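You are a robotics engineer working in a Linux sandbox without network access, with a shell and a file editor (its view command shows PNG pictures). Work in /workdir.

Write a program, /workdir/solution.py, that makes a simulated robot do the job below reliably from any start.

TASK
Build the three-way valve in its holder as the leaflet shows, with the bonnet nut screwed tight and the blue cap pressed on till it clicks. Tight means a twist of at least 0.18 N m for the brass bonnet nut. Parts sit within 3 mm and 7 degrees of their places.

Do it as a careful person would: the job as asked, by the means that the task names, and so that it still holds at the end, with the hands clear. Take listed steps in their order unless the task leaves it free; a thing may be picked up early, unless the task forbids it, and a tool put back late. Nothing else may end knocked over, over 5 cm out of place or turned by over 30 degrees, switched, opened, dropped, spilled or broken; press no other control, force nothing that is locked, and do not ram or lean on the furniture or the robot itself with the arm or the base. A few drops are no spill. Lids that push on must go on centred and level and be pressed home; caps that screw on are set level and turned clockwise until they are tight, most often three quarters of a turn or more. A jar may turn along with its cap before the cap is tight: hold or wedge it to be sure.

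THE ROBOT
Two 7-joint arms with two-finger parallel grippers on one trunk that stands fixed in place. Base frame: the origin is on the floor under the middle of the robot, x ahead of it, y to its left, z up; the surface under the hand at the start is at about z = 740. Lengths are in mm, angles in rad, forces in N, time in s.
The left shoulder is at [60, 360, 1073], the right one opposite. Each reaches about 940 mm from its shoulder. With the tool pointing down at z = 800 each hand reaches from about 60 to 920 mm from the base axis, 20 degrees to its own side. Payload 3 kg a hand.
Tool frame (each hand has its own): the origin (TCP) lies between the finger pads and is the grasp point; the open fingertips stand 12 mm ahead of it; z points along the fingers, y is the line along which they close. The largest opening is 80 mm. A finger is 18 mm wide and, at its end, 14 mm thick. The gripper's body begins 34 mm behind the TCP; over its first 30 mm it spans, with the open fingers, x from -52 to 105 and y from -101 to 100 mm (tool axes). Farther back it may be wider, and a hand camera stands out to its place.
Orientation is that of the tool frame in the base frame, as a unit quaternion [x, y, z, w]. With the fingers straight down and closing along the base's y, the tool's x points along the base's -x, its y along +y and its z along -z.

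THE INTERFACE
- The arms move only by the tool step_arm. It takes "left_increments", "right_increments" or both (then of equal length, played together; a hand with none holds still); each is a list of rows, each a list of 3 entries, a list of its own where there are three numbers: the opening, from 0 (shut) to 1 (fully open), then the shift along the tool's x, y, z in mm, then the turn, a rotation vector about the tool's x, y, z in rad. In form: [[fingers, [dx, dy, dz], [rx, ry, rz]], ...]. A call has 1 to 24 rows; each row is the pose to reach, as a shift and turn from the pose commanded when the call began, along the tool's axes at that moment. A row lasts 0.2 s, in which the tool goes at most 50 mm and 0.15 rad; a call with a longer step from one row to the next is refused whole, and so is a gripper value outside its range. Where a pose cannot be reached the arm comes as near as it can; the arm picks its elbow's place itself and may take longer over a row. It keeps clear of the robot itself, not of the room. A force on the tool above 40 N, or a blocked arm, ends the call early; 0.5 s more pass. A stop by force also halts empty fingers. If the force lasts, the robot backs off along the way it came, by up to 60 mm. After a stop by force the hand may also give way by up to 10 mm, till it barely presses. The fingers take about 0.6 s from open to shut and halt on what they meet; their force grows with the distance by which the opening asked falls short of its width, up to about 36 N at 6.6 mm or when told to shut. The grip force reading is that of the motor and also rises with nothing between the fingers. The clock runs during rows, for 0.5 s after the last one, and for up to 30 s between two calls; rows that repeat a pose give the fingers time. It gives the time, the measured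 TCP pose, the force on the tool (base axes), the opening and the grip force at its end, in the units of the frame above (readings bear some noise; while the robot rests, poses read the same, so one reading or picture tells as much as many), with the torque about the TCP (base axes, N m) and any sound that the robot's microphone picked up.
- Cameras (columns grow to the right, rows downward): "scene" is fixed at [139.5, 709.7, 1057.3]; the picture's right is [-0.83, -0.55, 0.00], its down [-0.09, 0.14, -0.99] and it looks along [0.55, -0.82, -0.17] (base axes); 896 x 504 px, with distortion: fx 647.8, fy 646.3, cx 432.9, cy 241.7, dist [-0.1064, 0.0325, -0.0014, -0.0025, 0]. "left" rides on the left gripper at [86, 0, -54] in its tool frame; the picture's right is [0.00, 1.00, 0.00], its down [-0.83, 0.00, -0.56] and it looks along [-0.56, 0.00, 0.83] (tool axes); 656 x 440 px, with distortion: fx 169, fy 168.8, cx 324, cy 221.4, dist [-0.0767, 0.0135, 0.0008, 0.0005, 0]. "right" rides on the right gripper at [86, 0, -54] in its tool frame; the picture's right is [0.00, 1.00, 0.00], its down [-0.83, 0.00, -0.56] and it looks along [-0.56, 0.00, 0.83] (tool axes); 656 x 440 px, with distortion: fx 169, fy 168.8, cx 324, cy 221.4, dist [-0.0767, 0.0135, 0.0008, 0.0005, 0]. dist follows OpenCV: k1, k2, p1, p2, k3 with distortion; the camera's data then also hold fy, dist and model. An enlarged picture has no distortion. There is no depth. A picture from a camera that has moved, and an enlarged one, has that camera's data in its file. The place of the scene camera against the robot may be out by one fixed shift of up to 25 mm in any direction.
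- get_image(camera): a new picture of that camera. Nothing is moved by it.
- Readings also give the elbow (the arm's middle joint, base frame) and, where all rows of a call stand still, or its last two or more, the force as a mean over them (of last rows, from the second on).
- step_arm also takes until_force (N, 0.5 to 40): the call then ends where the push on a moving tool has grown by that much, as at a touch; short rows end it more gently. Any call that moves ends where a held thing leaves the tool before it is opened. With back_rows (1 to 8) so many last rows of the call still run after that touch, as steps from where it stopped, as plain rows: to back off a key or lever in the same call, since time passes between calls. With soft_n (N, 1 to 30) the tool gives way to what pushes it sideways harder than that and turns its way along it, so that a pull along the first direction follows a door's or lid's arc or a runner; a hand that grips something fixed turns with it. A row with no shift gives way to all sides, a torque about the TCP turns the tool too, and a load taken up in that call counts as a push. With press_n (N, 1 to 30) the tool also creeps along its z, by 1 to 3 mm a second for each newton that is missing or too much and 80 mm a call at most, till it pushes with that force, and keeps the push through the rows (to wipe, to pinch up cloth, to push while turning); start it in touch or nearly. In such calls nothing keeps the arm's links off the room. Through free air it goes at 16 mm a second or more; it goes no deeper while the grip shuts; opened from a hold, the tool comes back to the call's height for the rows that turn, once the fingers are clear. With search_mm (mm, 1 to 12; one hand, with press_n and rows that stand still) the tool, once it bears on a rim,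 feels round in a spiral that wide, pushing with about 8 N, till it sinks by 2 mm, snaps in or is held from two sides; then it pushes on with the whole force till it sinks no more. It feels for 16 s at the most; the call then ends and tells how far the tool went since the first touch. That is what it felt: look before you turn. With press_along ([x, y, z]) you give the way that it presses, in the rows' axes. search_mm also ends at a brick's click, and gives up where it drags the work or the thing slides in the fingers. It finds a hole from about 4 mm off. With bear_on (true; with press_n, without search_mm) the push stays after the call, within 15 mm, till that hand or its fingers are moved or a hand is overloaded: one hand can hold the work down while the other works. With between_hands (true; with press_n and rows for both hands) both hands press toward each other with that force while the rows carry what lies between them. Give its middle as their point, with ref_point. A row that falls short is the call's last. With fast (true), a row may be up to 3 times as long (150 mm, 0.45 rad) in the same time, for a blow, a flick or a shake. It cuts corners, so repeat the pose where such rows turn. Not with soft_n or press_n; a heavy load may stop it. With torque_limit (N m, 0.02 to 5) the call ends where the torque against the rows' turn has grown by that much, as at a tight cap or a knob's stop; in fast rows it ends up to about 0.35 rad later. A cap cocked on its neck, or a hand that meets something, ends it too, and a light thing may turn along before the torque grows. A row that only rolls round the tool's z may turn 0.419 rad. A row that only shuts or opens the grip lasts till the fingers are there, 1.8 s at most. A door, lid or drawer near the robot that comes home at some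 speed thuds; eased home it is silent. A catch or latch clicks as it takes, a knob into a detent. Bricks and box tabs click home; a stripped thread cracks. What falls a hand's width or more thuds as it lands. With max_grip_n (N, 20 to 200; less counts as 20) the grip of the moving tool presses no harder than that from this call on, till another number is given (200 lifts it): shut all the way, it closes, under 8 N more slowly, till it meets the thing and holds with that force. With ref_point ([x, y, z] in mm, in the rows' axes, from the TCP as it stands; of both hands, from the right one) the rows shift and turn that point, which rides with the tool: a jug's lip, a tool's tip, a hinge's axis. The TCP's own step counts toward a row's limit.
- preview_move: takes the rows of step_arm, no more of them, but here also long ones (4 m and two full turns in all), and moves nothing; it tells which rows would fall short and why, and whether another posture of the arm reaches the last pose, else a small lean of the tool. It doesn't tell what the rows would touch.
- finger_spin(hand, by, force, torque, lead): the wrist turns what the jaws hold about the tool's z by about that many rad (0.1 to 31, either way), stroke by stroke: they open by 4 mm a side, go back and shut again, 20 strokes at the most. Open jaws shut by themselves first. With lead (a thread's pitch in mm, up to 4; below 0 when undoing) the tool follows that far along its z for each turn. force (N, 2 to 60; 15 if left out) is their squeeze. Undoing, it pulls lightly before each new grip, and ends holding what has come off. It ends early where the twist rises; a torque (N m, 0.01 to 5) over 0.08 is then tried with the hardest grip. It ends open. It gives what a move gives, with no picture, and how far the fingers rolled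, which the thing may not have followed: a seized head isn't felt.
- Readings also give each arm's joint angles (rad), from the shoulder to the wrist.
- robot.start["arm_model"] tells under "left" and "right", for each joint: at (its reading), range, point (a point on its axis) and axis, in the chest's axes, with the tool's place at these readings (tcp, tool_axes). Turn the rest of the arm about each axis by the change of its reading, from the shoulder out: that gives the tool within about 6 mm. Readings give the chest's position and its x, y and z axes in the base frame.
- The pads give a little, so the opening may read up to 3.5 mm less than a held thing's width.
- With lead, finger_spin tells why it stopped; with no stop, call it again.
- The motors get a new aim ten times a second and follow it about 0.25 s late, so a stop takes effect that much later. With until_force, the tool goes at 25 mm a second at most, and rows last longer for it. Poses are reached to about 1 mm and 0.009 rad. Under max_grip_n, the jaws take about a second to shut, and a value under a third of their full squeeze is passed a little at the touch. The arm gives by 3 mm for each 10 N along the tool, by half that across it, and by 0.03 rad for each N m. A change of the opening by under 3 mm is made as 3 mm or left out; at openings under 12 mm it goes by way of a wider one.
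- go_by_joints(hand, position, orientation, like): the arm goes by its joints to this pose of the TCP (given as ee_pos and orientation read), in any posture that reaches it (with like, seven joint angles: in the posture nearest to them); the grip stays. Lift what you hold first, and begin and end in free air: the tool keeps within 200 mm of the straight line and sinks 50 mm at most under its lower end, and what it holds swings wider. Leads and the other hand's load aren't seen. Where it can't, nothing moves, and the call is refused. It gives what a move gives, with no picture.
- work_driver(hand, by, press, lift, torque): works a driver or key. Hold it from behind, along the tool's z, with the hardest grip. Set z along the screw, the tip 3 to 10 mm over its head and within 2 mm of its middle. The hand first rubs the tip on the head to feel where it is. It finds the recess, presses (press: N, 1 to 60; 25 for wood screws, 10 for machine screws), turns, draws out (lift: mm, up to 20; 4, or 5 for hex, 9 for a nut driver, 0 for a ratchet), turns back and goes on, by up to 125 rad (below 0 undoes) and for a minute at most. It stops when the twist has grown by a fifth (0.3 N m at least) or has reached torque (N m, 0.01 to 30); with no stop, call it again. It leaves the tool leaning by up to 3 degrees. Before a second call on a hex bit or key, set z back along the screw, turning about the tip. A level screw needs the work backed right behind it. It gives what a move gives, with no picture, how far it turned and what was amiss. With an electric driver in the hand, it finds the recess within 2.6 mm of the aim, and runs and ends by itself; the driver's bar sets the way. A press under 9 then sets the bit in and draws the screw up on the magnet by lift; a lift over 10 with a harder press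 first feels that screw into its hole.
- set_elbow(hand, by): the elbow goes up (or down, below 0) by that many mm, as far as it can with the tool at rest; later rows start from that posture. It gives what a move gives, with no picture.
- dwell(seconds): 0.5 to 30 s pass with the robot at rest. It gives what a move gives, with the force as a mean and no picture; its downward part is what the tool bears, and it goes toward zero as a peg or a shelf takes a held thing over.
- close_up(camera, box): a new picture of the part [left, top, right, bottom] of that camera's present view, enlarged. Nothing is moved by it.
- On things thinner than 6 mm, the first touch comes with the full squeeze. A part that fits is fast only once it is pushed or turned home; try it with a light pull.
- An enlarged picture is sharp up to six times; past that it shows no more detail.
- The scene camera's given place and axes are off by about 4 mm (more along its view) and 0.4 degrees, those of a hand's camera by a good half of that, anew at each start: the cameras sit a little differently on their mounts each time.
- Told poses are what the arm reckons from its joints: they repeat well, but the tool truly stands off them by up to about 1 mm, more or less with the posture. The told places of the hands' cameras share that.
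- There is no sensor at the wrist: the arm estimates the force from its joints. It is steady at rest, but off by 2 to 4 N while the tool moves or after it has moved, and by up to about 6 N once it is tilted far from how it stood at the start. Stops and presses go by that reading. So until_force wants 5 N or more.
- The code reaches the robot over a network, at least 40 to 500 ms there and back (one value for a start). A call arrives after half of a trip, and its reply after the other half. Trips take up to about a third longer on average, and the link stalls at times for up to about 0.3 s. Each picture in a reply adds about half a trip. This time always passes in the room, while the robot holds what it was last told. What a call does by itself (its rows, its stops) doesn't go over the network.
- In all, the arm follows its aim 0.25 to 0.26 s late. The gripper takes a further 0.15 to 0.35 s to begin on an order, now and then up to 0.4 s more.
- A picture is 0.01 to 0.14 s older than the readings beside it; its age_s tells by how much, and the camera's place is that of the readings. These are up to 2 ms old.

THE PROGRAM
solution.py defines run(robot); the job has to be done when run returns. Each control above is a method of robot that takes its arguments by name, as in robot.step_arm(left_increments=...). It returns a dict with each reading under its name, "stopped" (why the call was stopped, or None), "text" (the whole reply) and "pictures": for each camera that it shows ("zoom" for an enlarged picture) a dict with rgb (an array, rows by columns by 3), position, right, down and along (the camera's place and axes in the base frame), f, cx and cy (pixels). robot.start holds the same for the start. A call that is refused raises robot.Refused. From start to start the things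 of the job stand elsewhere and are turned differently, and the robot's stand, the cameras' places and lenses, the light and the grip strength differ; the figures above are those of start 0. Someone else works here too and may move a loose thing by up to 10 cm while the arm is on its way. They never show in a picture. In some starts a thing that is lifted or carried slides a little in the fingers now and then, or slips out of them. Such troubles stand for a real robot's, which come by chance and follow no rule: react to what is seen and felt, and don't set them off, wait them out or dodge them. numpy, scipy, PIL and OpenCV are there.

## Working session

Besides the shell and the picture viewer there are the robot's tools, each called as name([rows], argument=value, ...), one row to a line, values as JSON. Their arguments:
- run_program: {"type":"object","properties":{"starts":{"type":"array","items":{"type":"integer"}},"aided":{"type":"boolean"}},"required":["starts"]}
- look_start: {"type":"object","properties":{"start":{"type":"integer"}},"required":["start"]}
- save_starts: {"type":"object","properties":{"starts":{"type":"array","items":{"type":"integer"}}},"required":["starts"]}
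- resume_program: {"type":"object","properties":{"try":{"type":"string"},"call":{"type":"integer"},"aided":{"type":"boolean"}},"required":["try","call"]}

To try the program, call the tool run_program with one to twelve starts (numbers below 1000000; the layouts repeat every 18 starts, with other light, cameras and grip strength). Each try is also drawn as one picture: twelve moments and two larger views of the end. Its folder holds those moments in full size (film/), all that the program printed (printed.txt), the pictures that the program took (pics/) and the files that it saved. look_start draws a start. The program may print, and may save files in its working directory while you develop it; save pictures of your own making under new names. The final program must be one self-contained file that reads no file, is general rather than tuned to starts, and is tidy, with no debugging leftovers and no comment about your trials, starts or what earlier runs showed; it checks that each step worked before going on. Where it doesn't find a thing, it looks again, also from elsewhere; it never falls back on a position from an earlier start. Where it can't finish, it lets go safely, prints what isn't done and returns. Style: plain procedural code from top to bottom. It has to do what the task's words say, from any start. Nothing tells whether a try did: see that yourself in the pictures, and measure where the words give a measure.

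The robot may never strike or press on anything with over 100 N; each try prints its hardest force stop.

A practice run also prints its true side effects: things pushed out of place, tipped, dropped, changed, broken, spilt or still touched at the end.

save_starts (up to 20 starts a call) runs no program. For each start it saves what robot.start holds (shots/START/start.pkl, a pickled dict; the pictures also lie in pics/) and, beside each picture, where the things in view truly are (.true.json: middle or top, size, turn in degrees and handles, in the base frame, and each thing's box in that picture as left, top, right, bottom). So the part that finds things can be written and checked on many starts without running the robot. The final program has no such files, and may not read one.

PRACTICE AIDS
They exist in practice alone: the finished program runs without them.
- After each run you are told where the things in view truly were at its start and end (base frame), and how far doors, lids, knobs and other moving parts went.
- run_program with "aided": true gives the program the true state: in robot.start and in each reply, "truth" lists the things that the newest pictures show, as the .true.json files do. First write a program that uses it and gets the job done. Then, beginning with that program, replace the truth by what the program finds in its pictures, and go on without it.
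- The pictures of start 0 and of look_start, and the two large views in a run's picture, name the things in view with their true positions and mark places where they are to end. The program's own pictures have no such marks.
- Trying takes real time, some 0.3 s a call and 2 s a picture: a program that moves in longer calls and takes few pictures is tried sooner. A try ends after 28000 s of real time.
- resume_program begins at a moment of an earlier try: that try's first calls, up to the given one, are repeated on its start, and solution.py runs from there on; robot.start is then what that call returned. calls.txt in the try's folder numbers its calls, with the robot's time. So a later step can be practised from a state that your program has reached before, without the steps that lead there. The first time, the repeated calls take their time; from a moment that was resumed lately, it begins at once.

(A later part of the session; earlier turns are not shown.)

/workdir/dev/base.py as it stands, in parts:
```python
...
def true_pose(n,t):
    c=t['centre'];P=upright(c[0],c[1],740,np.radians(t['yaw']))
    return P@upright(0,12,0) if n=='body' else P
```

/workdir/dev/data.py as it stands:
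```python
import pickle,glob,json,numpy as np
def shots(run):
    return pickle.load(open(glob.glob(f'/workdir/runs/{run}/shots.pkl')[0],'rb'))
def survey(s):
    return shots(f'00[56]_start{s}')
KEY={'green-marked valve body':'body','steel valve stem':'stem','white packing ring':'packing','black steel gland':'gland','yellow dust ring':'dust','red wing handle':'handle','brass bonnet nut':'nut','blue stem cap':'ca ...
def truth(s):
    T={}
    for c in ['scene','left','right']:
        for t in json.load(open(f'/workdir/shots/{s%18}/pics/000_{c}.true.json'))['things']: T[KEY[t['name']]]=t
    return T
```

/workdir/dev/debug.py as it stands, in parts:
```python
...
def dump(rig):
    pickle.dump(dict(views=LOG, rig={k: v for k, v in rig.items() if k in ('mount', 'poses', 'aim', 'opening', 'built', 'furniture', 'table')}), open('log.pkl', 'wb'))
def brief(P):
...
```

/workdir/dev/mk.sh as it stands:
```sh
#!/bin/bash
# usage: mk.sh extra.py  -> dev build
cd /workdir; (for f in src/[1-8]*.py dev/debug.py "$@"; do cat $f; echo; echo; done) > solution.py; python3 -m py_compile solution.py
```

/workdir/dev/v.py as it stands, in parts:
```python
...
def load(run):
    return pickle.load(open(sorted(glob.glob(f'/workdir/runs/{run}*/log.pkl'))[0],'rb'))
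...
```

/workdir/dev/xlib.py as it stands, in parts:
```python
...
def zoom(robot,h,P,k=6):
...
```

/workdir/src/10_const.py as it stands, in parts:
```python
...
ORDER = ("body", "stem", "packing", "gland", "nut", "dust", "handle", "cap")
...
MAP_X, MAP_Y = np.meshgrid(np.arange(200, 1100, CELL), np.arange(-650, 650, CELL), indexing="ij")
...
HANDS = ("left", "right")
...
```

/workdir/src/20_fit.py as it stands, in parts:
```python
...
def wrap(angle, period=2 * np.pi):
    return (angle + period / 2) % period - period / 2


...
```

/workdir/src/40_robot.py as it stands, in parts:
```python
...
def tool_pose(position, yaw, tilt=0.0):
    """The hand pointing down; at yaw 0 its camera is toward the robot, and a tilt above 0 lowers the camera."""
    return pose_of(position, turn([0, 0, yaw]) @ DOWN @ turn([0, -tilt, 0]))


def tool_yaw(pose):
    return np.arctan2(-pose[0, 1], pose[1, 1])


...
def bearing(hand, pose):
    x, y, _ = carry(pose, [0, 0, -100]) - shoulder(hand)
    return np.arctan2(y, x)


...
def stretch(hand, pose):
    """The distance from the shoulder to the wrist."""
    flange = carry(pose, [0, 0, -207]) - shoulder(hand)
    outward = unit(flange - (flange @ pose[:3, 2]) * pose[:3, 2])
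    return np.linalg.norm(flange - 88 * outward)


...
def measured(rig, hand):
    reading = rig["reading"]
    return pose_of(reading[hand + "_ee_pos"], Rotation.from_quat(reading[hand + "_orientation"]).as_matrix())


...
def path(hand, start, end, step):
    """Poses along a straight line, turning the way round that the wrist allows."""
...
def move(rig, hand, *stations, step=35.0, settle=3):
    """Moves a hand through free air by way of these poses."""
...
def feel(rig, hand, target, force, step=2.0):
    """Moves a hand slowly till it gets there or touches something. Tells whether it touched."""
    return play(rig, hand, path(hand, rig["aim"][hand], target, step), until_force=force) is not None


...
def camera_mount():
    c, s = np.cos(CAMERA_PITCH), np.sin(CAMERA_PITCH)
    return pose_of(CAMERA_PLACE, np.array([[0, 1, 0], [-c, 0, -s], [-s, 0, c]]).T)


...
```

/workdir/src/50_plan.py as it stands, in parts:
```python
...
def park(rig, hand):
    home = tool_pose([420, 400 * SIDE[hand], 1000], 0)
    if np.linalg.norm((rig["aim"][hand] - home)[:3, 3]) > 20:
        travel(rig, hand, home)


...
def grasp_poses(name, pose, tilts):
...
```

View /tmp/a.png

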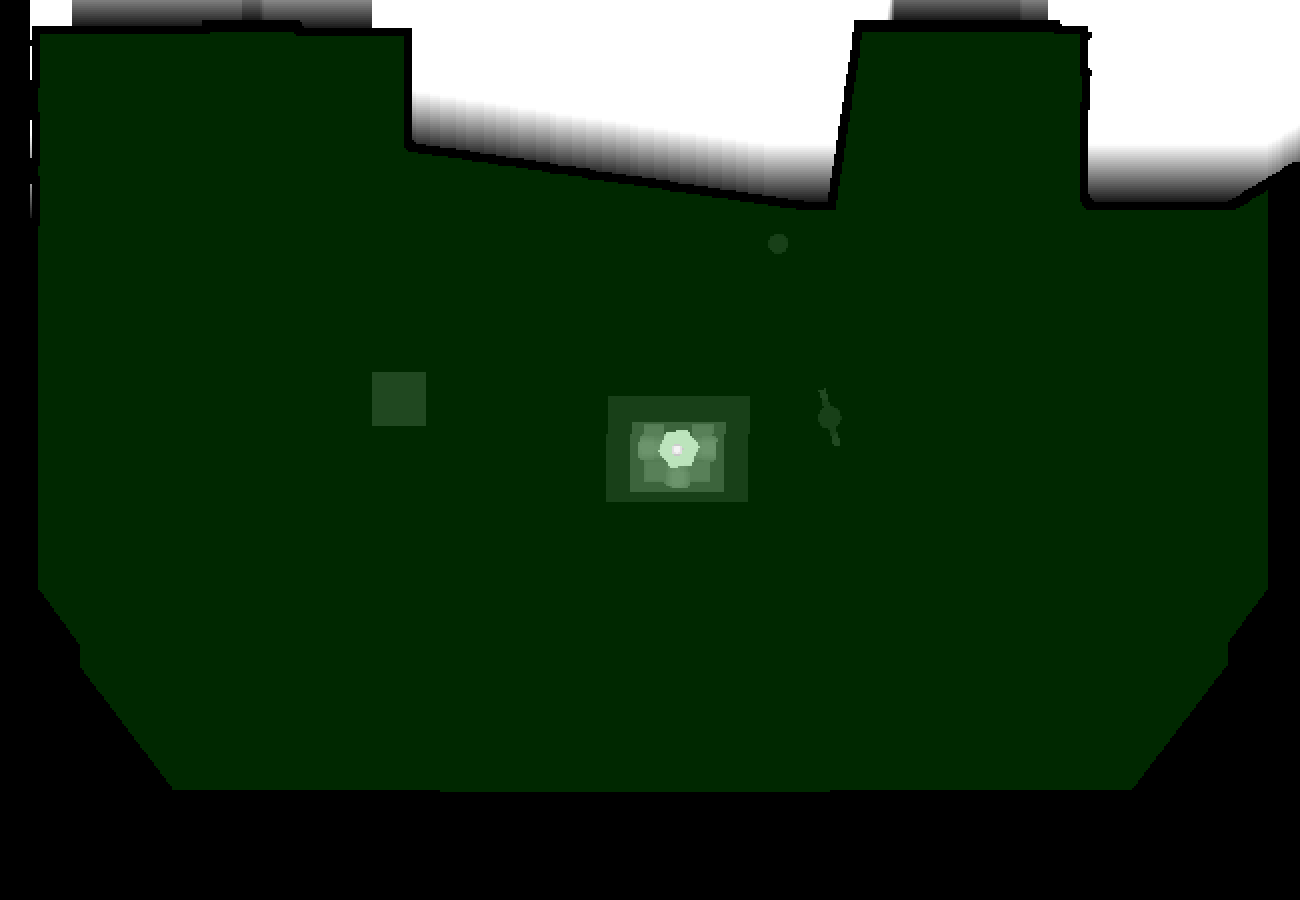

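View /workdir/runs/015_start14/film.png

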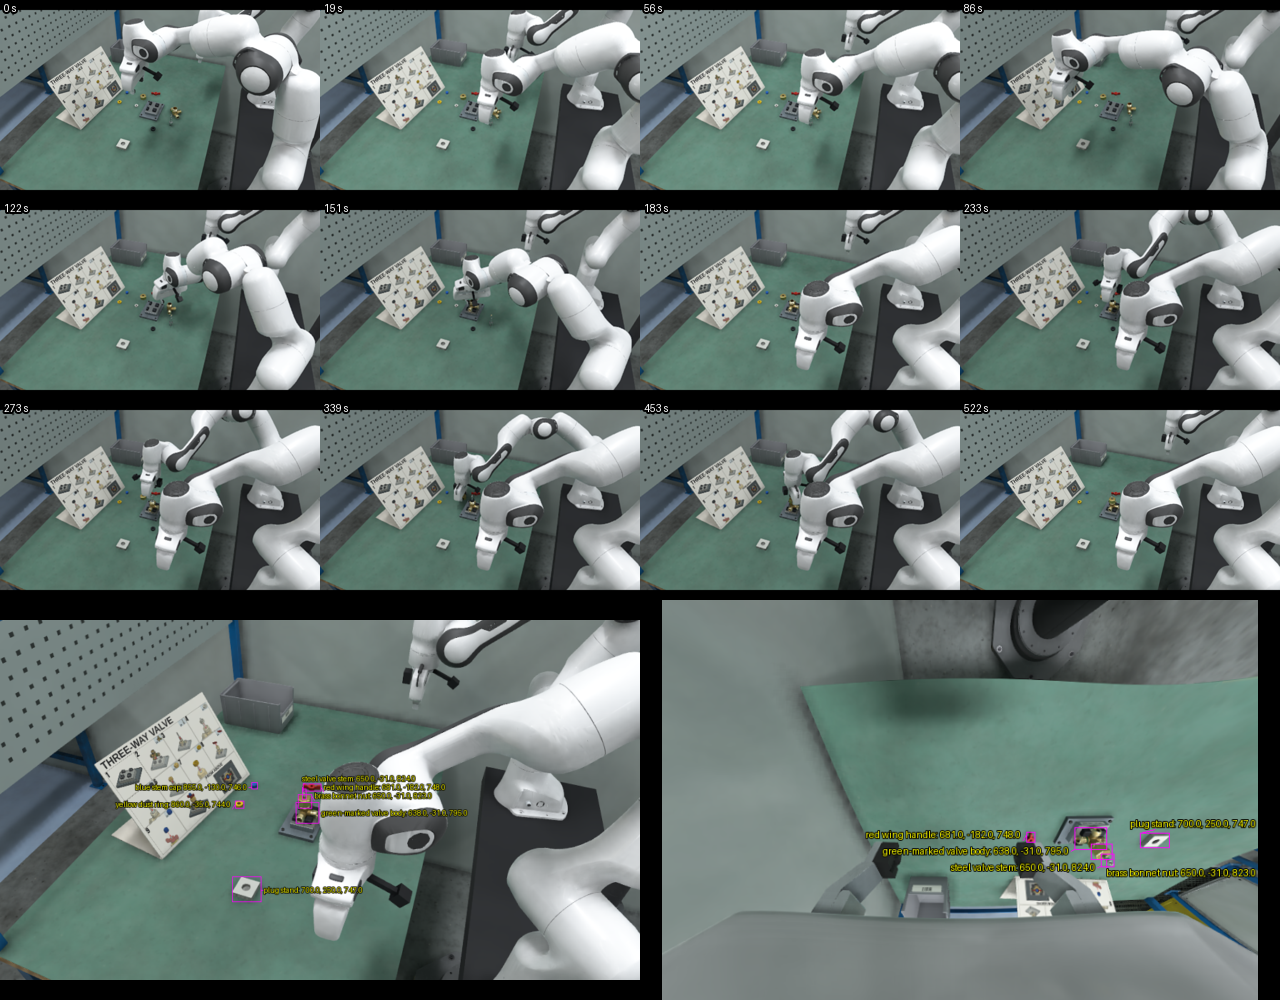

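```bash
cd /workdir/dev; cat > g2.py <<'E'
from base import *
for s in range(18):
    T=truth(s)
    for n in ORDER:
        if n not in T: print(s,n,'missing');continue
        P=true_pose(n,T[n])
        f=lambda t:min((round(stretch(h,g)),h[0],round(np.degrees(wrap(tool_yaw(g)-bearing(h,g))))) for g in grasp_poses(n,P,np.radians([t])) for h in HANDS)
        if f(0)[0]>685: print(s,n,P[:2,3].round(),[(t,*f(t)) for t in (0,14,24,-35,-45)])
E
python3 g2.py
cat > e4.py <<'E'
def run(robot):
    rig = {"robot": robot, "reading": robot.start, "heard": "", "poses": {}, "heights": {}, "built": [], "furniture": np.zeros(MAP_X.shape)}
    rig["aim"] = {hand: measured(rig, hand) for hand in HANDS}
    for key, value in (("mount", camera_mount()), ("offset", np.zeros(3)), ("opening", 80.0), ("load", 0), ("held", None)):
        rig[key] = dict.fromkeys(HANDS, value)
    park(rig,'left')
    h='right';rig['opening'][h]=30
    for yaw,tilts in ((0,(24,30,36)),(180,(-35,-45,-55,-65))):
        move(rig,h,tool_pose([620,-400,900],np.radians(yaw*.5)))
        for t in tilts:
            move(rig,h,tool_pose([620,-400,850],np.radians(yaw),np.radians(t)))
            move(rig,h,tool_pose([620,-400,800],np.radians(yaw),np.radians(t)))
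            feel(rig,h,tool_pose([620,-400,740],np.radians(yaw),np.radians(t)),7,2.5)
            print('tilt',t,'z',rig['aim'][h][2,3]-740,'tips',12*np.cos(np.radians(t))+8.5*abs(np.sin(np.radians(t))),rig['reading']['right_moment'],rig['reading']['right_joint angles'])
            robot.close_up(camera='scene',box=[330,150,630,320])
            move(rig,h,tool_pose([620,-400,850],np.radians(yaw),np.radians(t)))
    move(rig,h,tool_pose([720,-330,830],np.radians(180),np.radians(-40)))
    for x in range(860,960,6):
        g=tool_pose([x,-330,790],np.radians(180),np.radians(-40))
        st=np.linalg.inv(rig['aim'][h])@g
        r=robot.preview_move(right_increments=[[.5,st[:3,3].tolist(),Rotation.from_matrix(st[:3,:3]).as_rotvec().tolist()]])
        print(x,round(stretch(h,g)),r['text'][:200].replace('\n',' | '))
    for x in range(870,950,6):
        g=tool_pose([x,-330,790],np.radians(180),np.radians(-40))
        try: move(rig,h,g,step=15)
        except Trouble as e: print(e)
        print(x,round(stretch(h,g)),(measured(rig,h)-g)[:3,3],rig['reading']['right_joint angles'],rig['reading']['right_ft_force'],rig['reading']['right_elbow'])
    print('='*1500)
E
cd ..; dev/mk.sh dev/e4.py; python3 -c "
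import sys;sys.path.insert(0,'dev')
from data import *
for s in (14,2,8): print({k:np.round(v['centre'][:2]).tolist() for k,v in truth(s).items()})"
```

```text
0 stem [804. 126.] [(0, 694, 'l', -161), (14, 653, 'l', 20), (24, 629, 'l', 21), (-35, 611, 'l', -159), (-45, 602, 'l', -159)]
0 handle [ 896. -324.] [(0, 757, 'r', -32), (14, 715, 'r', -3), (24, 692, 'r', -3), (-35, 676, 'r', 177), (-45, 670, 'r', 177)]
1 gland [814. -18.] [(0, 748, 'r', -174), (14, 706, 'r', -5), (24, 683, 'r', -5), (-35, 667, 'r', -174), (-45, 662, 'r', -174)]
3 stem [799.  53.] [(0, 715, 'l', -153), (14, 675, 'l', 27), (24, 652, 'l', 28), (-35, 634, 'l', -151), (-45, 624, 'l', -151)]
3 packing [774.  -1.] [(0, 720, 'r', -177), (14, 678, 'r', -7), (24, 656, 'l', -3), (-35, 640, 'r', -176), (-45, 635, 'r', -176)]
3 nut [826. -74.] [(0, 737, 'r', -160), (14, 697, 'r', 20), (24, 676, 'r', 21), (-35, 659, 'r', -159), (-45, 652, 'r', -159)]
3 cap [ 820. -226.] [(0, 693, 'r', -180), (14, 651, 'r', 0), (24, 629, 'r', 0), (-35, 614, 'r', -180), (-45, 609, 'r', -180)]
4 stem [793. 106.] [(0, 690, 'l', -120), (14, 652, 'l', -31), (24, 630, 'l', -31), (-35, 613, 'l', 148), (-45, 603, 'l', 147)]
4 packing [823. -19.] [(0, 756, 'r', -174), (14, 714, 'r', -4), (24, 691, 'r', -4), (-35, 675, 'r', -174), (-45, 669, 'r', -174)]
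4 gland [ 810. -106.] [(0, 712, 'r', -179), (14, 671, 'r', -9), (24, 648, 'r', 1), (-35, 633, 'r', -179), (-45, 628, 'r', -179)]
5 body [789.  20.] [(0, 721, 'l', -151), (14, 684, 'l', -32), (24, 662, 'l', 30), (-35, 646, 'l', -149), (-45, 637, 'l', -148)]
7 handle [ 796. -114.] [(0, 697, 'r', -80), (14, 671, 'r', -52), (24, 656, 'r', -53), (-35, 645, 'r', 126), (-45, 639, 'r', 125)]
9 stem [840.  94.] [(0, 738, 'l', -112), (14, 697, 'l', -23), (24, 674, 'l', -23), (-35, 655, 'l', 156), (-45, 645, 'l', 156)]
9 packing [783. -36.] [(0, 713, 'r', -174), (14, 671, 'r', -4), (24, 649, 'r', -4), (-35, 633, 'r', -174), (-45, 629, 'r', -174)]
9 gland [ 819. -111.] [(0, 719, 'r', -178), (14, 677, 'r', 2), (24, 655, 'r', -9), (-35, 639, 'r', -178), (-45, 634, 'r', -178)]
9 cap [ 835. -237.] [(0, 706, 'r', -179), (14, 664, 'r', -9), (24, 641, 'r', 1), (-35, 626, 'r', -179), (-45, 621, 'r', -179)]
13 nut [749.  19.] [(0, 689, 'l', -177), (14, 647, 'l', 3), (24, 625, 'l', 4), (-35, 609, 'l', -176), (-45, 605, 'l', -176)]
14 dust [860. -35.] [(0, 784, 'r', -172), (14, 741, 'r', -2), (24, 718, 'r', -2), (-35, 701, 'r', 178), (-45, 695, 'r', -171)]
14 cap [ 855. -130.] [(0, 748, 'r', -176), (14, 706, 'r', -6), (24, 683, 'r', -6), (-35, 667, 'r', -176), (-45, 661, 'r', -176)]
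15 nut [790.  95.] [(0, 697, 'l', -147), (14, 659, 'l', -28), (24, 639, 'l', -28), (-35, 623, 'l', 151), (-45, 616, 'l', 150)]
15 handle [ 784. -109.] [(0, 688, 'r', -30), (14, 646, 'r', 0), (24, 624, 'r', 0), (-35, 609, 'r', 180), (-45, 604, 'r', 180)]
16 packing [785.  49.] [(0, 710, 'l', -177), (14, 668, 'l', -7), (24, 646, 'l', -7), (-35, 630, 'l', -177), (-45, 625, 'l', -176)]
16 handle [ 872. -155.] [(0, 758, 'r', -94), (14, 740, 'r', -66), (24, 731, 'r', -67), (-35, 724, 'r', 112), (-45, 721, 'r', 111)]
17 dust [ 816. -137.] [(0, 709, 'r', -176), (14, 667, 'r', 4), (24, 645, 'r', -7), (-35, 629, 'r', -176), (-45, 625, 'r', -176)]
17 handle [ 837. -332.] [(0, 699, 'r', -136), (14, 669, 'r', 45), (24, 652, 'r', 46), (-35, 639, 'r', -133), (-45, 632, 'r', -132)]
{'body': [512.0, -55.0], 'stem': [518.0, 38.0], 'packing': [752.0, -39.0], 'gland': [596.0, 102.0], 'dust': [860.0, -35.0], 'handle': [681.0, -182.0], 'nut': [741.0, -120.0], 'cap': [855.0, -130.0], 'stand': [700.0, 250.0]}
{'body': [447.0, 78.0], 'stem': [656.0, 248.0], 'packing': [713.0, 95.0], 'gland': [744.0, 238.0], 'dust': [642.0, -104.0], 'handle': [521.0, -218.0], 'nut': [329.0, -198.0], 'cap': [405.0, -384.0], 'stand': [600.0, 200.0]}
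{'body': [701.0, -42.0], 'stem': [396.0, 21.0], 'packing': [654.0, 60.0], 'gland': [541.0, -156.0], 'dust': [752.0, 93.0], 'handle': [742.0, -205.0], 'nut': [640.0, -187.0], 'cap': [445.0, -104.0], 'stand': [600.0, 250.0]}
```

```bash
cd /workdir; python3 - <<'E'
s=open('dev/e4.py').read()
s=s.replace("tool_pose([720,-330,830]","tool_pose([620,-400,1060],np.radians(180),np.radians(-40)),tool_pose([820,-360,1060]").replace("[x,-330,790]","[x,-360,1060]").replace("range(860,960,6)","range(950,1000,6)").replace("range(870,950,6)","range(940,990,5)")
open('dev/e4.py','w').write(s)
E
dev/mk.sh dev/e4.py
```

```text
(no output)
```

run_program(starts=[8])

```text
start 8: the program crashed; ended at 75 s after 29 calls; force stops 1, the hardest at 40 N; side effects: none; picture: runs/016_start8/film.png
truly, at the start (base frame, mm): green-marked valve body middle [701.0, -42.0, 765.0], turned 106.0 degrees; steel valve stem middle [396.0, 21.0, 778.0], turned 78.0 degrees; white packing ring middle [654.0, 60.0, 744.0], turned -171.0 degrees; black steel gland middle [541.0, -156.0, 746.0], turned 150.0 degrees; yellow dust ring middle [752.0, 93.0, 744.0], turned -85.0 degrees; red wing handle middle [742.0, -205.0, 748.0], turned 8.0 degrees; brass bonnet nut middle [640.0, -187.0, 751.0], turned 25.0 degrees; blue stem cap middle [445.0, -104.0, 746.0], turned -19.0 degrees; plug stand middle [600.0, 250.0, 747.0], turned -90.0 degrees
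truly, at the end (base frame, mm): green-marked valve body middle [701.0, -42.0, 765.0], turned 106.0 degrees; steel valve stem middle [396.0, 21.0, 778.0], turned 78.0 degrees; white packing ring middle [654.0, 60.0, 744.0], turned -171.0 degrees; black steel gland middle [541.0, -156.0, 746.0], turned 150.0 degrees; yellow dust ring middle [752.0, 93.0, 744.0], turned -85.0 degrees; red wing handle middle [742.0, -205.0, 748.0], turned 8.0 degrees; brass bonnet nut middle [640.0, -187.0, 751.0], turned 25.0 degrees; blue stem cap middle [445.0, -104.0, 746.0], turned -19.0 degrees; parts bin middle [910.0, -510.0, 802.0], turned -90.0 degrees; plug stand middle [600.0, 250.0, 747.0], turned -90.0 degrees
 7} [620.6, -400.6, 758.5] F [0.5, -1.6, 1.0] w 30.4 ['right hand out of reach, approached as far as the arm can: row 19 (row 19: joint 6 at its ']
tilt 36 z 18.5 tips 14.704378576985391 [0.14, -0.02, 0.01] [-0.255, 0.731, 0.176, 2.375, 0.047, -0.574, -0.209]
  t59 r {'until_force': 7} [620.0, -399.3, 755.4] F [2.6, -1.2, 1.6] w 30.4 ['stops so far: 1, the hardest at 40 N', 'stopped in row 21 (right hand): the force on the tool passed its limit at 40 N (the readin']
tilt -35 z 15.399999999999977 tips 14.705224240451793 [0.03, 0.19, 0.11] [-1.028, 0.916, 0.789, 2.121, -2.388, 0.367, -1.433]
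  t62 r  [620.6, -399.8, 850.2] F [-1.0, -0.6, 0.0] w 30.4 ['stops so far: 1, the hardest at 40 N']
  t64 r  [620.8, -400.0, 850.0] F [-0.2, -1.3, -0.7] w 30.4 ['stops so far: 1, the hardest at 40 N']
  t66 r  [620.6, -400.2, 799.5] F [0.2, -1.5, 0.6] w 30.4 ['stops so far: 1, the hardest at 40 N']
  t70 r {'until_force': 7} [621.3, -399.8, 784.4] F [0.5, -1.1, 2.1] w 30.4 ['the right forearm leant on something, up to 46 N', 'hardest press of base, trunk or arm so far: 46 N', 'stops so far: 2, the hardest at 40 N', 'stopped in row 8 (right hand): the arm was blocked (forearm on something outside)']
tilt -45 z 44.39999999999998 tips 14.495689014324224 [0.06, 0.03, -0.01] [-1.115, 0.888, 0.887, 2.19, -2.717, 0.445, -1.145]
  t73 r  [620.3, -399.9, 849.9] F [0.1, 0.0, 0.1] w 30.4 ['hardest press of base, trunk or arm so far: 46 N', 'stops so far: 2, the hardest at 40 N']
  t75 r  [619.9, -397.1, 850.2] F [0.2, -1.9, -1.7] w 30.4 ['the right forearm leant on something, up to 40 N', 'hardest press of base, trunk or arm so far: 46 N', 'stops so far: 3, the hardest at 40 N', 'stopped in row 4 (right hand): the arm was blocked (forearm on something outside)']
Traceback (most recent call last):
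  File "solution.py", line 1316, in run
    move(rig,h,tool_pose([620,-400,850],np.radians(yaw),np.radians(t)))
    ~~~~^^^^^^^^^^^^^^^^^^^^^^^^^^^^^^^^^^^^^^^^^^^^^^^^^^^^^^^^^^^^^^^
  File "solution.py", line 591, in move
    raise Trouble(f"the {hand} arm was stopped on its way ({stopped})")
<run_path>.Trouble: the right arm was stopped on its way (stopped in row 4 (right hand): the arm was blocked (forearm on something outside); the commanded pose is now the measured one)
```

```bash
cd /workdir; cut -c1-260 runs/016*/printed.txt | grep -v '^==='; ls runs/016*/pics
```

```text
  t16 r {'until_force': 7} [619.7, -399.7, 755.1] F [1.1, -0.3, 1.6] w 30.4 ['stopped in row 21 (right hand): touch']
tilt 24 z 15.100000000000023 tips 14.419806957855513 [-0.06, 0.05, 0.05] [-0.185, 0.651, 0.126, 2.339, 0.122, -0.26, -0.227]
  t28 r {'until_force': 7} [619.6, -400.3, 755.2] F [1.5, -2.2, 3.2] w 30.4 ['stopped in row 21 (right hand): touch']
tilt 30 z 15.200000000000045 tips 14.642304845413264 [0.04, 0.2, -0.05] [-0.223, 0.693, 0.161, 2.363, 0.101, -0.435, -0.225]
  t40 r {'until_force': 7} [620.6, -400.6, 758.5] F [0.5, -1.6, 1.0] w 30.4 ['right hand out of reach, approached as far as the arm can: row 19 (row 19: joint 6 at its ']
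tilt 36 z 18.5 tips 14.704378576985391 [0.14, -0.02, 0.01] [-0.255, 0.731, 0.176, 2.375, 0.047, -0.574, -0.209]
  t59 r {'until_force': 7} [620.0, -399.3, 755.4] F [2.6, -1.2, 1.6] w 30.4 ['stops so far: 1, the hardest at 40 N', 'stopped in row 21 (right hand): the force on the tool passed its limit at 40 N (the readin']
tilt -35 z 15.399999999999977 tips 14.705224240451793 [0.03, 0.19, 0.11] [-1.028, 0.916, 0.789, 2.121, -2.388, 0.367, -1.433]
  t62 r  [620.6, -399.8, 850.2] F [-1.0, -0.6, 0.0] w 30.4 ['stops so far: 1, the hardest at 40 N']
  t64 r  [620.8, -400.0, 850.0] F [-0.2, -1.3, -0.7] w 30.4 ['stops so far: 1, the hardest at 40 N']
  t66 r  [620.6, -400.2, 799.5] F [0.2, -1.5, 0.6] w 30.4 ['stops so far: 1, the hardest at 40 N']
  t70 r {'until_force': 7} [621.3, -399.8, 784.4] F [0.5, -1.1, 2.1] w 30.4 ['the right forearm leant on something, up to 46 N', 'hardest press of base, trunk or arm so far: 46 N', 'stops so far: 2, the hardest at 40 N', 'stopped in row 8 (right hand): the arm
tilt -45 z 44.39999999999998 tips 14.495689014324224 [0.06, 0.03, -0.01] [-1.115, 0.888, 0.887, 2.19, -2.717, 0.445, -1.145]
  t73 r  [620.3, -399.9, 849.9] F [0.1, 0.0, 0.1] w 30.4 ['hardest press of base, trunk or arm so far: 46 N', 'stops so far: 2, the hardest at 40 N']
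  t75 r  [619.9, -397.1, 850.2] F [0.2, -1.9, -1.7] w 30.4 ['the right forearm leant on something, up to 40 N', 'hardest press of base, trunk or arm so far: 46 N', 'stops so far: 3, the hardest at 40 N', 'stopped in row 4 (right hand): the arm was blocked (for
Traceback (most recent call last):
  File "solution.py", line 1316, in run
    move(rig,h,tool_pose([620,-400,850],np.radians(yaw),np.radians(t)))
    ~~~~^^^^^^^^^^^^^^^^^^^^^^^^^^^^^^^^^^^^^^^^^^^^^^^^^^^^^^^^^^^^^^^
  File "solution.py", line 591, in move
    raise Trouble(f"the {hand} arm was stopped on its way ({stopped})")
<run_path>.Trouble: the right arm was stopped on its way (stopped in row 4 (right hand): the arm was blocked (forearm on something outside); the commanded pose is now the measured one)
000_left.json
000_left.png
000_right.json
000_right.png
000_scene.json
000_scene.png
008_zoom.json
008_zoom.png
015_zoom.json
015_zoom.png
021_zoom.json
021_zoom.png
031_zoom.json
031_zoom.png
037_zoom.json
037_zoom.png
```

```bash
cd /workdir; python3 - <<'E'
import cv2,glob,numpy as np
ims=[cv2.imread(f) for f in sorted(glob.glob('runs/016*/pics/*zoom.png'))[1:5]]
cv2.imwrite('/tmp/a.png',cv2.resize(np.vstack([np.hstack(ims[:2]),np.hstack(ims[2:])]),None,fx=.8,fy=.8))
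import pickle
S=pickle.load(open('shots/0/start.pkl','rb'))
for j in S['arm_model']['right']['joints'] if 'joints' in S['arm_model']['right'] else [S['arm_model']['right']]: print(j)
print({k:v for k,v in S['arm_model']['right'].items() if k!='joints'})
E
grep -n "" runs/016*/calls.txt | sed -n 15,24p | cut -c1-200
```

```text
{'at': [0.1227, -0.15394, 0.10175, 2.45865, 0.02094, 0.83584, 0.20874], 'range': [[-2.86234, 2.86234], [-1.72788, 1.72788], [-2.86234, 2.86234], [0.10472, 3.03687], [-2.86234, 2.86234], [-0.57596, 3.12414], [-3.64774, 2.07694]], 'point': [[60.0, -360.0, 0.0], [60.0, -360.0, 0.0], [11.9, -365.9, 312.3], [91.4, -347.7, 324.8], [423.8, -275.3, 128.7], [423.8, -275.3, 128.7], [509.9, -257.0, 21.7]], 'axis': [[0.0, 0.0, 1.0], [-0.1224, 0.9925, 0.0], [-0.1522, -0.0188, 0.9882], [-0.2214, 0.9751, -0.0156], [0.7259, 0.1541, -0.6703], [-0.2077, 0.9782, 0.0], [0.0003, 0.0001, -1.0]], 'slides': [False, False, False, False, False, False, False], 'tcp': [510.0, -257.0, -78.3], 'tool_axes': [[-1.0, -0.0004, -0.0003], [-0.0004, 1.0, 0.0001], [0.0003, 0.0001, -1.0]]}
{'at': [0.1227, -0.15394, 0.10175, 2.45865, 0.02094, 0.83584, 0.20874], 'range': [[-2.86234, 2.86234], [-1.72788, 1.72788], [-2.86234, 2.86234], [0.10472, 3.03687], [-2.86234, 2.86234], [-0.57596, 3.12414], [-3.64774, 2.07694]], 'point': [[60.0, -360.0, 0.0], [60.0, -360.0, 0.0], [11.9, -365.9, 312.3], [91.4, -347.7, 324.8], [423.8, -275.3, 128.7], [423.8, -275.3, 128.7], [509.9, -257.0, 21.7]], 'axis': [[0.0, 0.0, 1.0], [-0.1224, 0.9925, 0.0], [-0.1522, -0.0188, 0.9882], [-0.2214, 0.9751, -0.0156], [0.7259, 0.1541, -0.6703], [-0.2077, 0.9782, 0.0], [0.0003, 0.0001, -1.0]], 'slides': [False, False, False, False, False, False, False], 'tcp': [510.0, -257.0, -78.3], 'tool_axes': [[-1.0, -0.0004, -0.0003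], [-0.0004, 1.0, 0.0001], [0.0003, 0.0001, -1.0]]}
15:15 39.5 s step_arm
16:16 40.0 s close_up
17:17 42.4 s step_arm
18:18 47.4 s step_arm
19:19 52.2 s step_arm
20:20 54.2 s step_arm
21:21 59.3 s step_arm
22:22 59.9 s close_up
23:23 62.2 s step_arm
24:24 64.2 s step_arm
```

View /tmp/a.png

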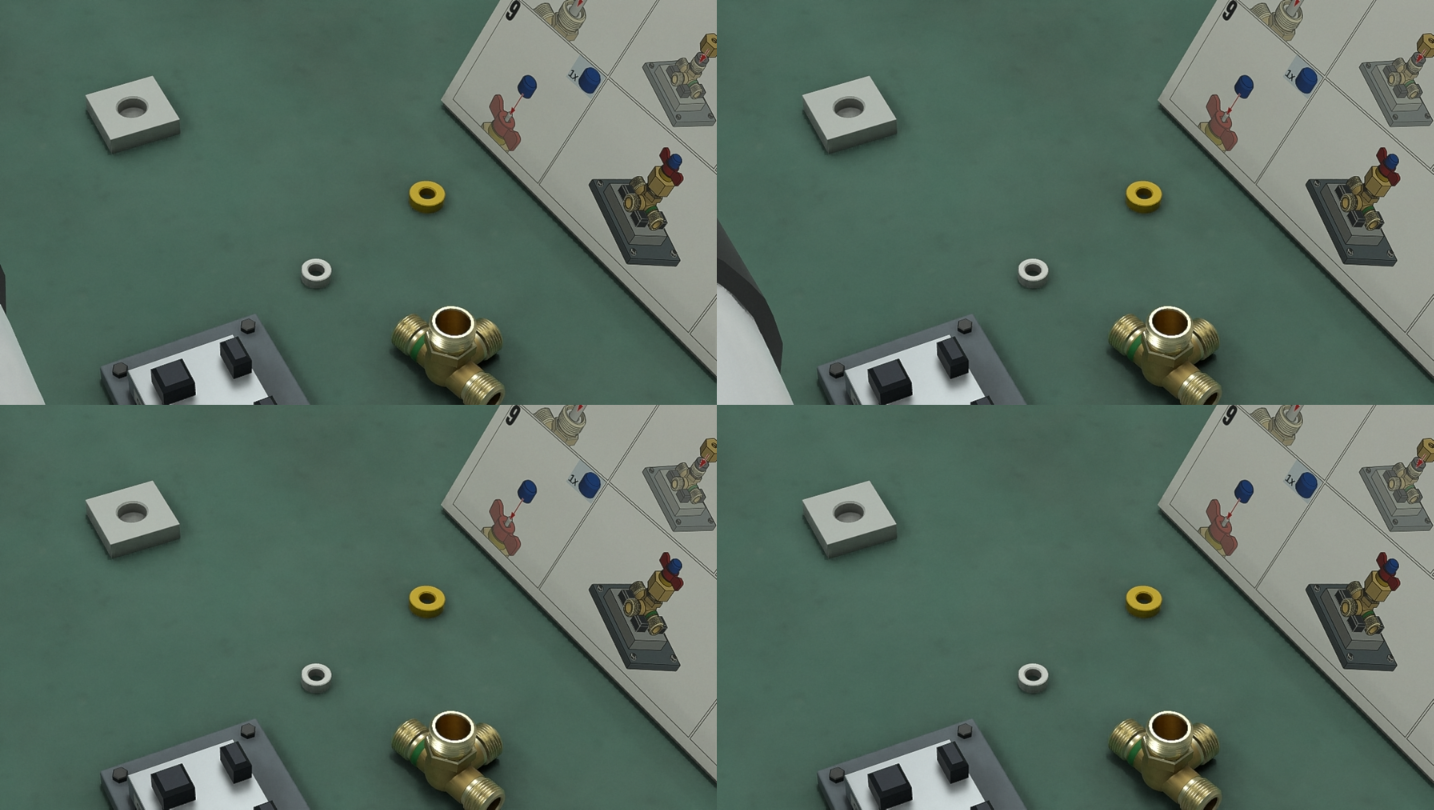

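```bash
cd /workdir; cat > dev/e4.py <<'E'
def run(robot):
    rig = {"robot": robot, "reading": robot.start, "heard": "", "poses": {}, "heights": {}, "built": [], "furniture": np.zeros(MAP_X.shape)}
    rig["aim"] = {hand: measured(rig, hand) for hand in HANDS}
    for key, value in (("mount", camera_mount()), ("offset", np.zeros(3)), ("opening", 80.0), ("load", 0), ("held", None)):
        rig[key] = dict.fromkeys(HANDS, value)
    h='left';rig['opening'][h]=30
    try:
      for yaw,tilts in ((6,(35,40,45)),(-174,(-35,-40,-45))):
        if yaw<0: move(rig,h,tool_pose([760,440,900],0),tool_pose([760,440,900],np.radians(yaw)))
        else: move(rig,h,tool_pose([760,440,1000],0))
        for t in tilts:
            P=lambda x,z:tool_pose([x,450,z],np.radians(yaw),np.radians(t))
            move(rig,h,P(880,850))
            move(rig,h,P(880,800))
            feel(rig,h,P(880,745),7,2.5)
            print('tilt',t,'z',rig['aim'][h][2,3]-740,'tips',round(12*np.cos(np.radians(t))+8.5*abs(np.sin(np.radians(t))),1),round(stretch(h,rig['aim'][h])),rig['reading']['left_moment'],rig['reading']['left_joint angles'])
            move(rig,h,P(880,850))
        t=np.sign(t)*30
        for x in range(895,935,4):
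            g=P(x,800)
            try: move(rig,h,g,step=15)
            except Trouble as e: print(e)
            print(x,round(stretch(h,g)),(measured(rig,h)-g)[:3,3],rig['reading']['left_joint angles'],rig['reading']['left_ft_force'],rig['reading']['left_elbow'])
    finally: print('='*1500)
E
dev/mk.sh dev/e4.py
```

```text
(no output)
```

run_program(starts=[8])

```text
start 8: the program ran to its end; ended at 117 s after 47 calls; force stops 0; side effects: none; picture: runs/017_start8/film.png
truly, at the start (base frame, mm): green-marked valve body middle [701.0, -42.0, 765.0], turned 106.0 degrees; steel valve stem middle [396.0, 21.0, 778.0], turned 78.0 degrees; white packing ring middle [654.0, 60.0, 744.0], turned -171.0 degrees; black steel gland middle [541.0, -156.0, 746.0], turned 150.0 degrees; yellow dust ring middle [752.0, 93.0, 744.0], turned -85.0 degrees; red wing handle middle [742.0, -205.0, 748.0], turned 8.0 degrees; brass bonnet nut middle [640.0, -187.0, 751.0], turned 25.0 degrees; blue stem cap middle [445.0, -104.0, 746.0], turned -19.0 degrees; plug stand middle [600.0, 250.0, 747.0], turned -90.0 degrees
truly, at the end (base frame, mm): green-marked valve body middle [701.0, -42.0, 765.0], turned 106.0 degrees; steel valve stem middle [396.0, 21.0, 778.0], turned 78.0 degrees; white packing ring middle [654.0, 60.0, 744.0], turned -171.0 degrees; black steel gland middle [541.0, -156.0, 746.0], turned 150.0 degrees; yellow dust ring middle [752.0, 93.0, 744.0], turned -85.0 degrees; red wing handle middle [742.0, -205.0, 748.0], turned 8.0 degrees; brass bonnet nut middle [640.0, -187.0, 751.0], turned 25.0 degrees; blue stem cap middle [445.0, -104.0, 746.0], turned -19.0 degrees; plug stand middle [600.0, 250.0, 747.0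], turned -90.0 degrees
.789] [-1.5, -2.3, -0.2] [372.1, 447.9, 1116.0]
903 682 [-0.2  0.1 -0.6] [-0.365, 1.22, 0.384, 1.079, -0.667, 0.41, -2.801] [-1.5, -1.8, -0.6] [372.9, 445.9, 1110.1]
907 686 [-0.3 -0.1 -0.5] [-0.36, 1.237, 0.391, 1.045, -0.66, 0.426, -2.813] [0.4, -1.5, -1.8] [373.9, 444.8, 1104.1]
911 690 [-0.3 -0.2 -0.1] [-0.354, 1.255, 0.394, 1.012, -0.654, 0.44, -2.826] [-1.9, -1.4, -1.8] [375.0, 441.9, 1099.1]
915 694 [-0.7 -0.2 -0.1] [-0.347, 1.272, 0.4, 0.976, -0.648, 0.456, -2.838] [-0.9, -1.6, -0.6] [376.1, 440.1, 1093.2]
919 698 [-0.5 -0.1 -0.9] [-0.339, 1.297, 0.407, 0.934, -0.641, 0.475, -2.854] [-1.7, -1.7, -0.2] [376.9, 436.8, 1085.9]
923 702 [-0.5  0.  -0.6] [-0.33, 1.321, 0.412, 0.885, -0.632, 0.496, -2.871] [-1.4, -1.3, -1.1] [378.1, 433.9, 1078.0]
927 706 [-0.5 -0.1 -0.4] [-0.319, 1.347, 0.419, 0.836, -0.623, 0.517, -2.889] [-1.4, -1.7, -0.7] [379.1, 430.0, 1069.8]
931 709 [-1.  -0.4 -0.6] [-0.307, 1.374, 0.424, 0.784, -0.614, 0.538, -2.904] [-1.8, -2.1, -0.3] [380.1, 425.8, 1060.7]
=================================================================================================================================================================================================================================================================================================================================================================================================================================================================================================================================================================================================================================================================================================================================================================================================================================================================================================================================================================================================================================================================================================================================================================================================================================================================================================================================================================================================================================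===========================================================================================================================
```

```bash
cd /workdir; cut -c1-230 runs/017*/printed.txt | grep -v '^==='
```

```text
  t14 l {'until_force': 7} [880.0, 449.8, 755.4] F [-1.2, -1.0, -0.1] w 30.4 ['stopped in row 21 (left hand): touch']
tilt 35 z 15.399999999999977 tips 14.7 665 [-0.14, -0.13, 0.01] [-0.075, 1.187, -0.03, 1.251, 0.148, 0.096, -0.117]
  t24 l {'until_force': 7} [880.8, 450.2, 763.7] F [0.4, -0.5, -0.5] w 30.4 ['stopped in row 18 (left hand): touch']
tilt 40 z 23.700000000000045 tips 14.7 659 [-0.09, -0.02, -0.15] [-0.087, 1.18, -0.01, 1.293, 0.14, -0.023, -0.122]
  t34 l {'until_force': 7} [879.4, 449.9, 772.8] F [0.4, -0.7, 0.1] w 30.4 ['stopped in row 15 (left hand): touch']
tilt 45 z 32.799999999999955 tips 14.5 653 [-0.07, 0.02, 0.04] [-0.101, 1.173, 0.014, 1.337, 0.127, -0.15, -0.129]
895 674 [-0.9 -0.4  0. ] [-0.058, 1.127, -0.063, 1.194, 0.12, 0.288, -0.072] [-1.2, -1.9, -1.1] [380.0, 383.9, 1134.0]
899 678 [-0.7 -0.5  0. ] [-0.058, 1.143, -0.065, 1.164, 0.119, 0.304, -0.068] [-1.2, -2.1, -1.4] [381.0, 384.1, 1129.0]
903 682 [-0.3  0.  -0.7] [-0.059, 1.164, -0.066, 1.124, 0.119, 0.321, -0.066] [-1.4, -2.3, -0.7] [382.0, 383.8, 1122.0]
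907 686 [-0.4 -0.6 -0.3] [-0.058, 1.18, -0.068, 1.093, 0.117, 0.337, -0.061] [-0.8, -1.1, -1.3] [383.0, 384.0, 1116.9]
911 690 [-0.8  0.4 -0.6] [-0.059, 1.197, -0.068, 1.059, 0.115, 0.353, -0.059] [-2.6, -2.3, -0.8] [382.9, 384.9, 1111.9]
915 694 [-1.2 -0.1 -0.1] [-0.058, 1.215, -0.07, 1.025, 0.113, 0.37, -0.056] [-1.3, -1.4, -1.5] [383.9, 384.9, 1105.9]
919 698 [-0.9  0.2 -0.3] [-0.059, 1.237, -0.072, 0.983, 0.113, 0.389, -0.052] [-0.4, -1.9, -1.4] [385.1, 384.9, 1099.1]
923 702 [-1.1  0.   0.1] [-0.059, 1.26, -0.073, 0.939, 0.112, 0.41, -0.049] [0.1, -2.5, -0.2] [384.9, 385.1, 1091.1]
927 706 [-1.1 -0.5  0. ] [-0.061, 1.286, -0.075, 0.888, 0.11, 0.435, -0.044] [-0.4, -1.9, -1.9] [385.2, 386.1, 1083.0]
931 709 [-1.1  0.1 -0.1] [-0.063, 1.314, -0.077, 0.834, 0.108, 0.459, -0.04] [-1.0, -0.7, -0.1] [385.0, 387.1, 1072.9]
  t73 l {'until_force': 7} [879.6, 450.3, 755.4] F [-2.0, -0.3, -0.1] w 30.4 ['stopped in row 21 (left hand): touch']
tilt -35 z 15.399999999999977 tips 14.7 664 [-0.11, -0.02, -0.11] [-0.295, 1.213, 0.195, 1.213, -0.649, 0.129, -2.698]
  t85 l {'until_force': 7} [880.4, 450.1, 755.3] F [0.1, -0.9, 0.0] w 30.4 ['stopped in row 22 (left hand): touch']
tilt -40 z 15.299999999999955 tips 14.7 661 [0.06, 0.0, 0.01] [-0.255, 1.223, 0.11, 1.218, -0.709, 0.007, -2.592]
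  t96 l {'until_force': 7} [879.9, 449.9, 755.1] F [-0.4, -2.0, -0.4] w 30.4 ['stopped in row 21 (left hand): touch']
tilt -45 z 15.100000000000023 tips 14.5 659 [-0.1, 0.09, 0.03] [-0.171, 1.239, -0.044, 1.21, -0.738, -0.124, -2.433]
895 674 [-0.1 -0.4 -0.1] [-0.375, 1.185, 0.375, 1.141, -0.677, 0.382, -2.779] [-0.8, -2.3, 0.1] [370.0, 449.9, 1121.0]
899 678 [ 0.  -0.3  0. ] [-0.37, 1.201, 0.379, 1.112, -0.672, 0.396, -2.789] [-1.5, -2.3, -0.2] [372.1, 447.9, 1116.0]
903 682 [-0.2  0.1 -0.6] [-0.365, 1.22, 0.384, 1.079, -0.667, 0.41, -2.801] [-1.5, -1.8, -0.6] [372.9, 445.9, 1110.1]
907 686 [-0.3 -0.1 -0.5] [-0.36, 1.237, 0.391, 1.045, -0.66, 0.426, -2.813] [0.4, -1.5, -1.8] [373.9, 444.8, 1104.1]
911 690 [-0.3 -0.2 -0.1] [-0.354, 1.255, 0.394, 1.012, -0.654, 0.44, -2.826] [-1.9, -1.4, -1.8] [375.0, 441.9, 1099.1]
915 694 [-0.7 -0.2 -0.1] [-0.347, 1.272, 0.4, 0.976, -0.648, 0.456, -2.838] [-0.9, -1.6, -0.6] [376.1, 440.1, 1093.2]
919 698 [-0.5 -0.1 -0.9] [-0.339, 1.297, 0.407, 0.934, -0.641, 0.475, -2.854] [-1.7, -1.7, -0.2] [376.9, 436.8, 1085.9]
923 702 [-0.5  0.  -0.6] [-0.33, 1.321, 0.412, 0.885, -0.632, 0.496, -2.871] [-1.4, -1.3, -1.1] [378.1, 433.9, 1078.0]
927 706 [-0.5 -0.1 -0.4] [-0.319, 1.347, 0.419, 0.836, -0.623, 0.517, -2.889] [-1.4, -1.7, -0.7] [379.1, 430.0, 1069.8]
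931 709 [-1.  -0.4 -0.6] [-0.307, 1.374, 0.424, 0.784, -0.614, 0.538, -2.904] [-1.8, -2.1, -0.3] [380.1, 425.8, 1060.7]
```

```bash
cd /workdir; cat dev/dims.py; cut -c1-200 runs/015*/printed.txt | sed -n 64,70p
```

```text
from base import *
def allpts(model,eye,sp):
    P,T=[],[]
    for part in model:
        p,t=solid_edges(part,carry(np.linalg.inv(part['pose']),eye),sp)
        P.append(carry(part['pose'],p));T.append(t@part['pose'][:3,:3].T)
    return np.vstack(P),np.vstack(T)
def fitdims(fn,d0,V,pose,sp=0.613,reaches=(10,8,6,4,3,3,2,2),sd=1.0,yaw=True,vs=0.35,sz=0.5):
    names=list(d0);d=np.array([d0[k] for k in names],float)+1.234e-3;dd0=d.copy()
    nd=len(d);nv=len(V);pz=pose[2,3]
    off=np.zeros((nv,3))
    for reach in reaches:
        Js=[];gs=[];ws=[]
        for i,v in enumerate(V):
            Pv=shifted(pose,off[i]);eye=carry(np.linalg.inv(Pv),v['pose'][:3,3])
            m=fn(dict(zip(names,d)));p,t=allpts(m,eye,sp)
            ok=in_picture(v,project(v,carry(Pv,p)),3);ok[ok]=~hidden(m,p[ok],eye)
            px,n=projected_edges(v,Pv,p[ok],t[ok]);g,w=nearest_edges(v,px,n,reach)
            W=carry(Pv,p[ok]);sl=np.stack([((project(v,W+.01*a)-px)*n).sum(1)/.01 for a in np.eye(3)],1)
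            J=np.zeros((len(g),nd+4+3*nv))
            for k in range(nd):
                e=d.copy();e[k]+=1e-6;p2,_=allpts(fn(dict(zip(names,e))),eye,sp)
                if len(p2)==len(p): J[:,k]=(((p2-p)[ok]@Pv[:3,:3].T)*sl).sum(1)/1e-6
            J[:,nd:nd+3]=sl;J[:,nd+3]=np.cross(W-Pv[:3,3],sl)[:,2]*yaw;J[:,nd+4+3*i:nd+7+3*i]=sl
            Js.append(J);gs.append(g);ws.append(w)
        J=np.vstack(Js);g=np.concatenate(gs);w=np.concatenate(ws)
        K=np.r_[np.full(nd,1/sd**2),1e-3,1e-3,1/sz**2,1e-2,np.full(3*nv,1/vs**2)];o=np.r_[d-dd0,0,0,pose[2,3]-pz,0,off.ravel()]
        x=np.zeros(J.shape[1])
        for wd in(.6*reach,.4*reach,.25*reach):
            tr=.1*w/(1+((g-J@x)/max(wd,.5))**2)**2
            x=np.linalg.solve(J.T@(tr[:,None]*J)+np.diag(K),J.T@(tr*g)-K*o)
        d+=x[:nd];pose=pose_of(pose[:3,3]+x[nd:nd+3],turn([0,0,x[nd+3]])@pose[:3,:3]);off+=x[nd+4:].reshape(-1,3)
    D=dict(zip(names,[round(float(a),2) for a in d]))
    print(D,'\npose',pose[:3,3],np.degrees(yaw_of(pose)),'q',np.mean((w>0)&(abs(g-J@x)<1)))
    return D,pose,off
def draw(fn,D,V,pose,off,sp=1.0,**kw):
    o=[]
    for v,f in zip(V,off):
        P=shifted(pose,f);o.append(overlay(v,carry(P,visible_edges(fn(D),P,v,sp)[0]),**kw))
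    return o
def holder(d):
    m=[block((-d['px'],d['px']),(-d['py'],d['py']),(0,d['pz'])),block((-d['bx'],d['bx']),(-d['by0'],d['by1']),(d['pz'],d['bz']))]
    for s in(-1,1):
        x=sorted((s*d['j0'],s*d['j1']))
        for y in[(-d['f1'],-d['f0']),(d['r0'],d['r1'])]:
            m.append(solid([(0,d['bz']),(0,d['js']),(-d['jc'],d['jz'])],polygon([x[1],y[1],-x[0],-y[0]])))
    return m
  t357 r {'until_force': 9} [650.2, -28.8, 841.5] F [1.4, 0.8, -0.5] w 33.6 []
  t359 r {'until_force': 9} [650.5, -29.1, 838.8] F [1.3, -0.5, 0.0] w 33.6 ['stopped in row 5 (right hand): touch']
  lowered nut short 0.9 off [0.7 0.2]
  spin [649.1, -30.7, 837.5] ['fingers rolled: 12.008', 'strokes: 6']
  spin [649.0, -32.0, 837.2] ['fingers rolled: 7.261', 'strokes: 5', 'stopped: the twist at the wrist rose to the torque asked for']
  spin [649.0, -32.2, 837.2] ['fingers rolled: 0.017', 'strokes: 2', 'stopped: the twist at the wrist rose to the torque asked for']
  valve [650.2 -29.  739.4] yaw -90.1 lean 0.0 0.57
```

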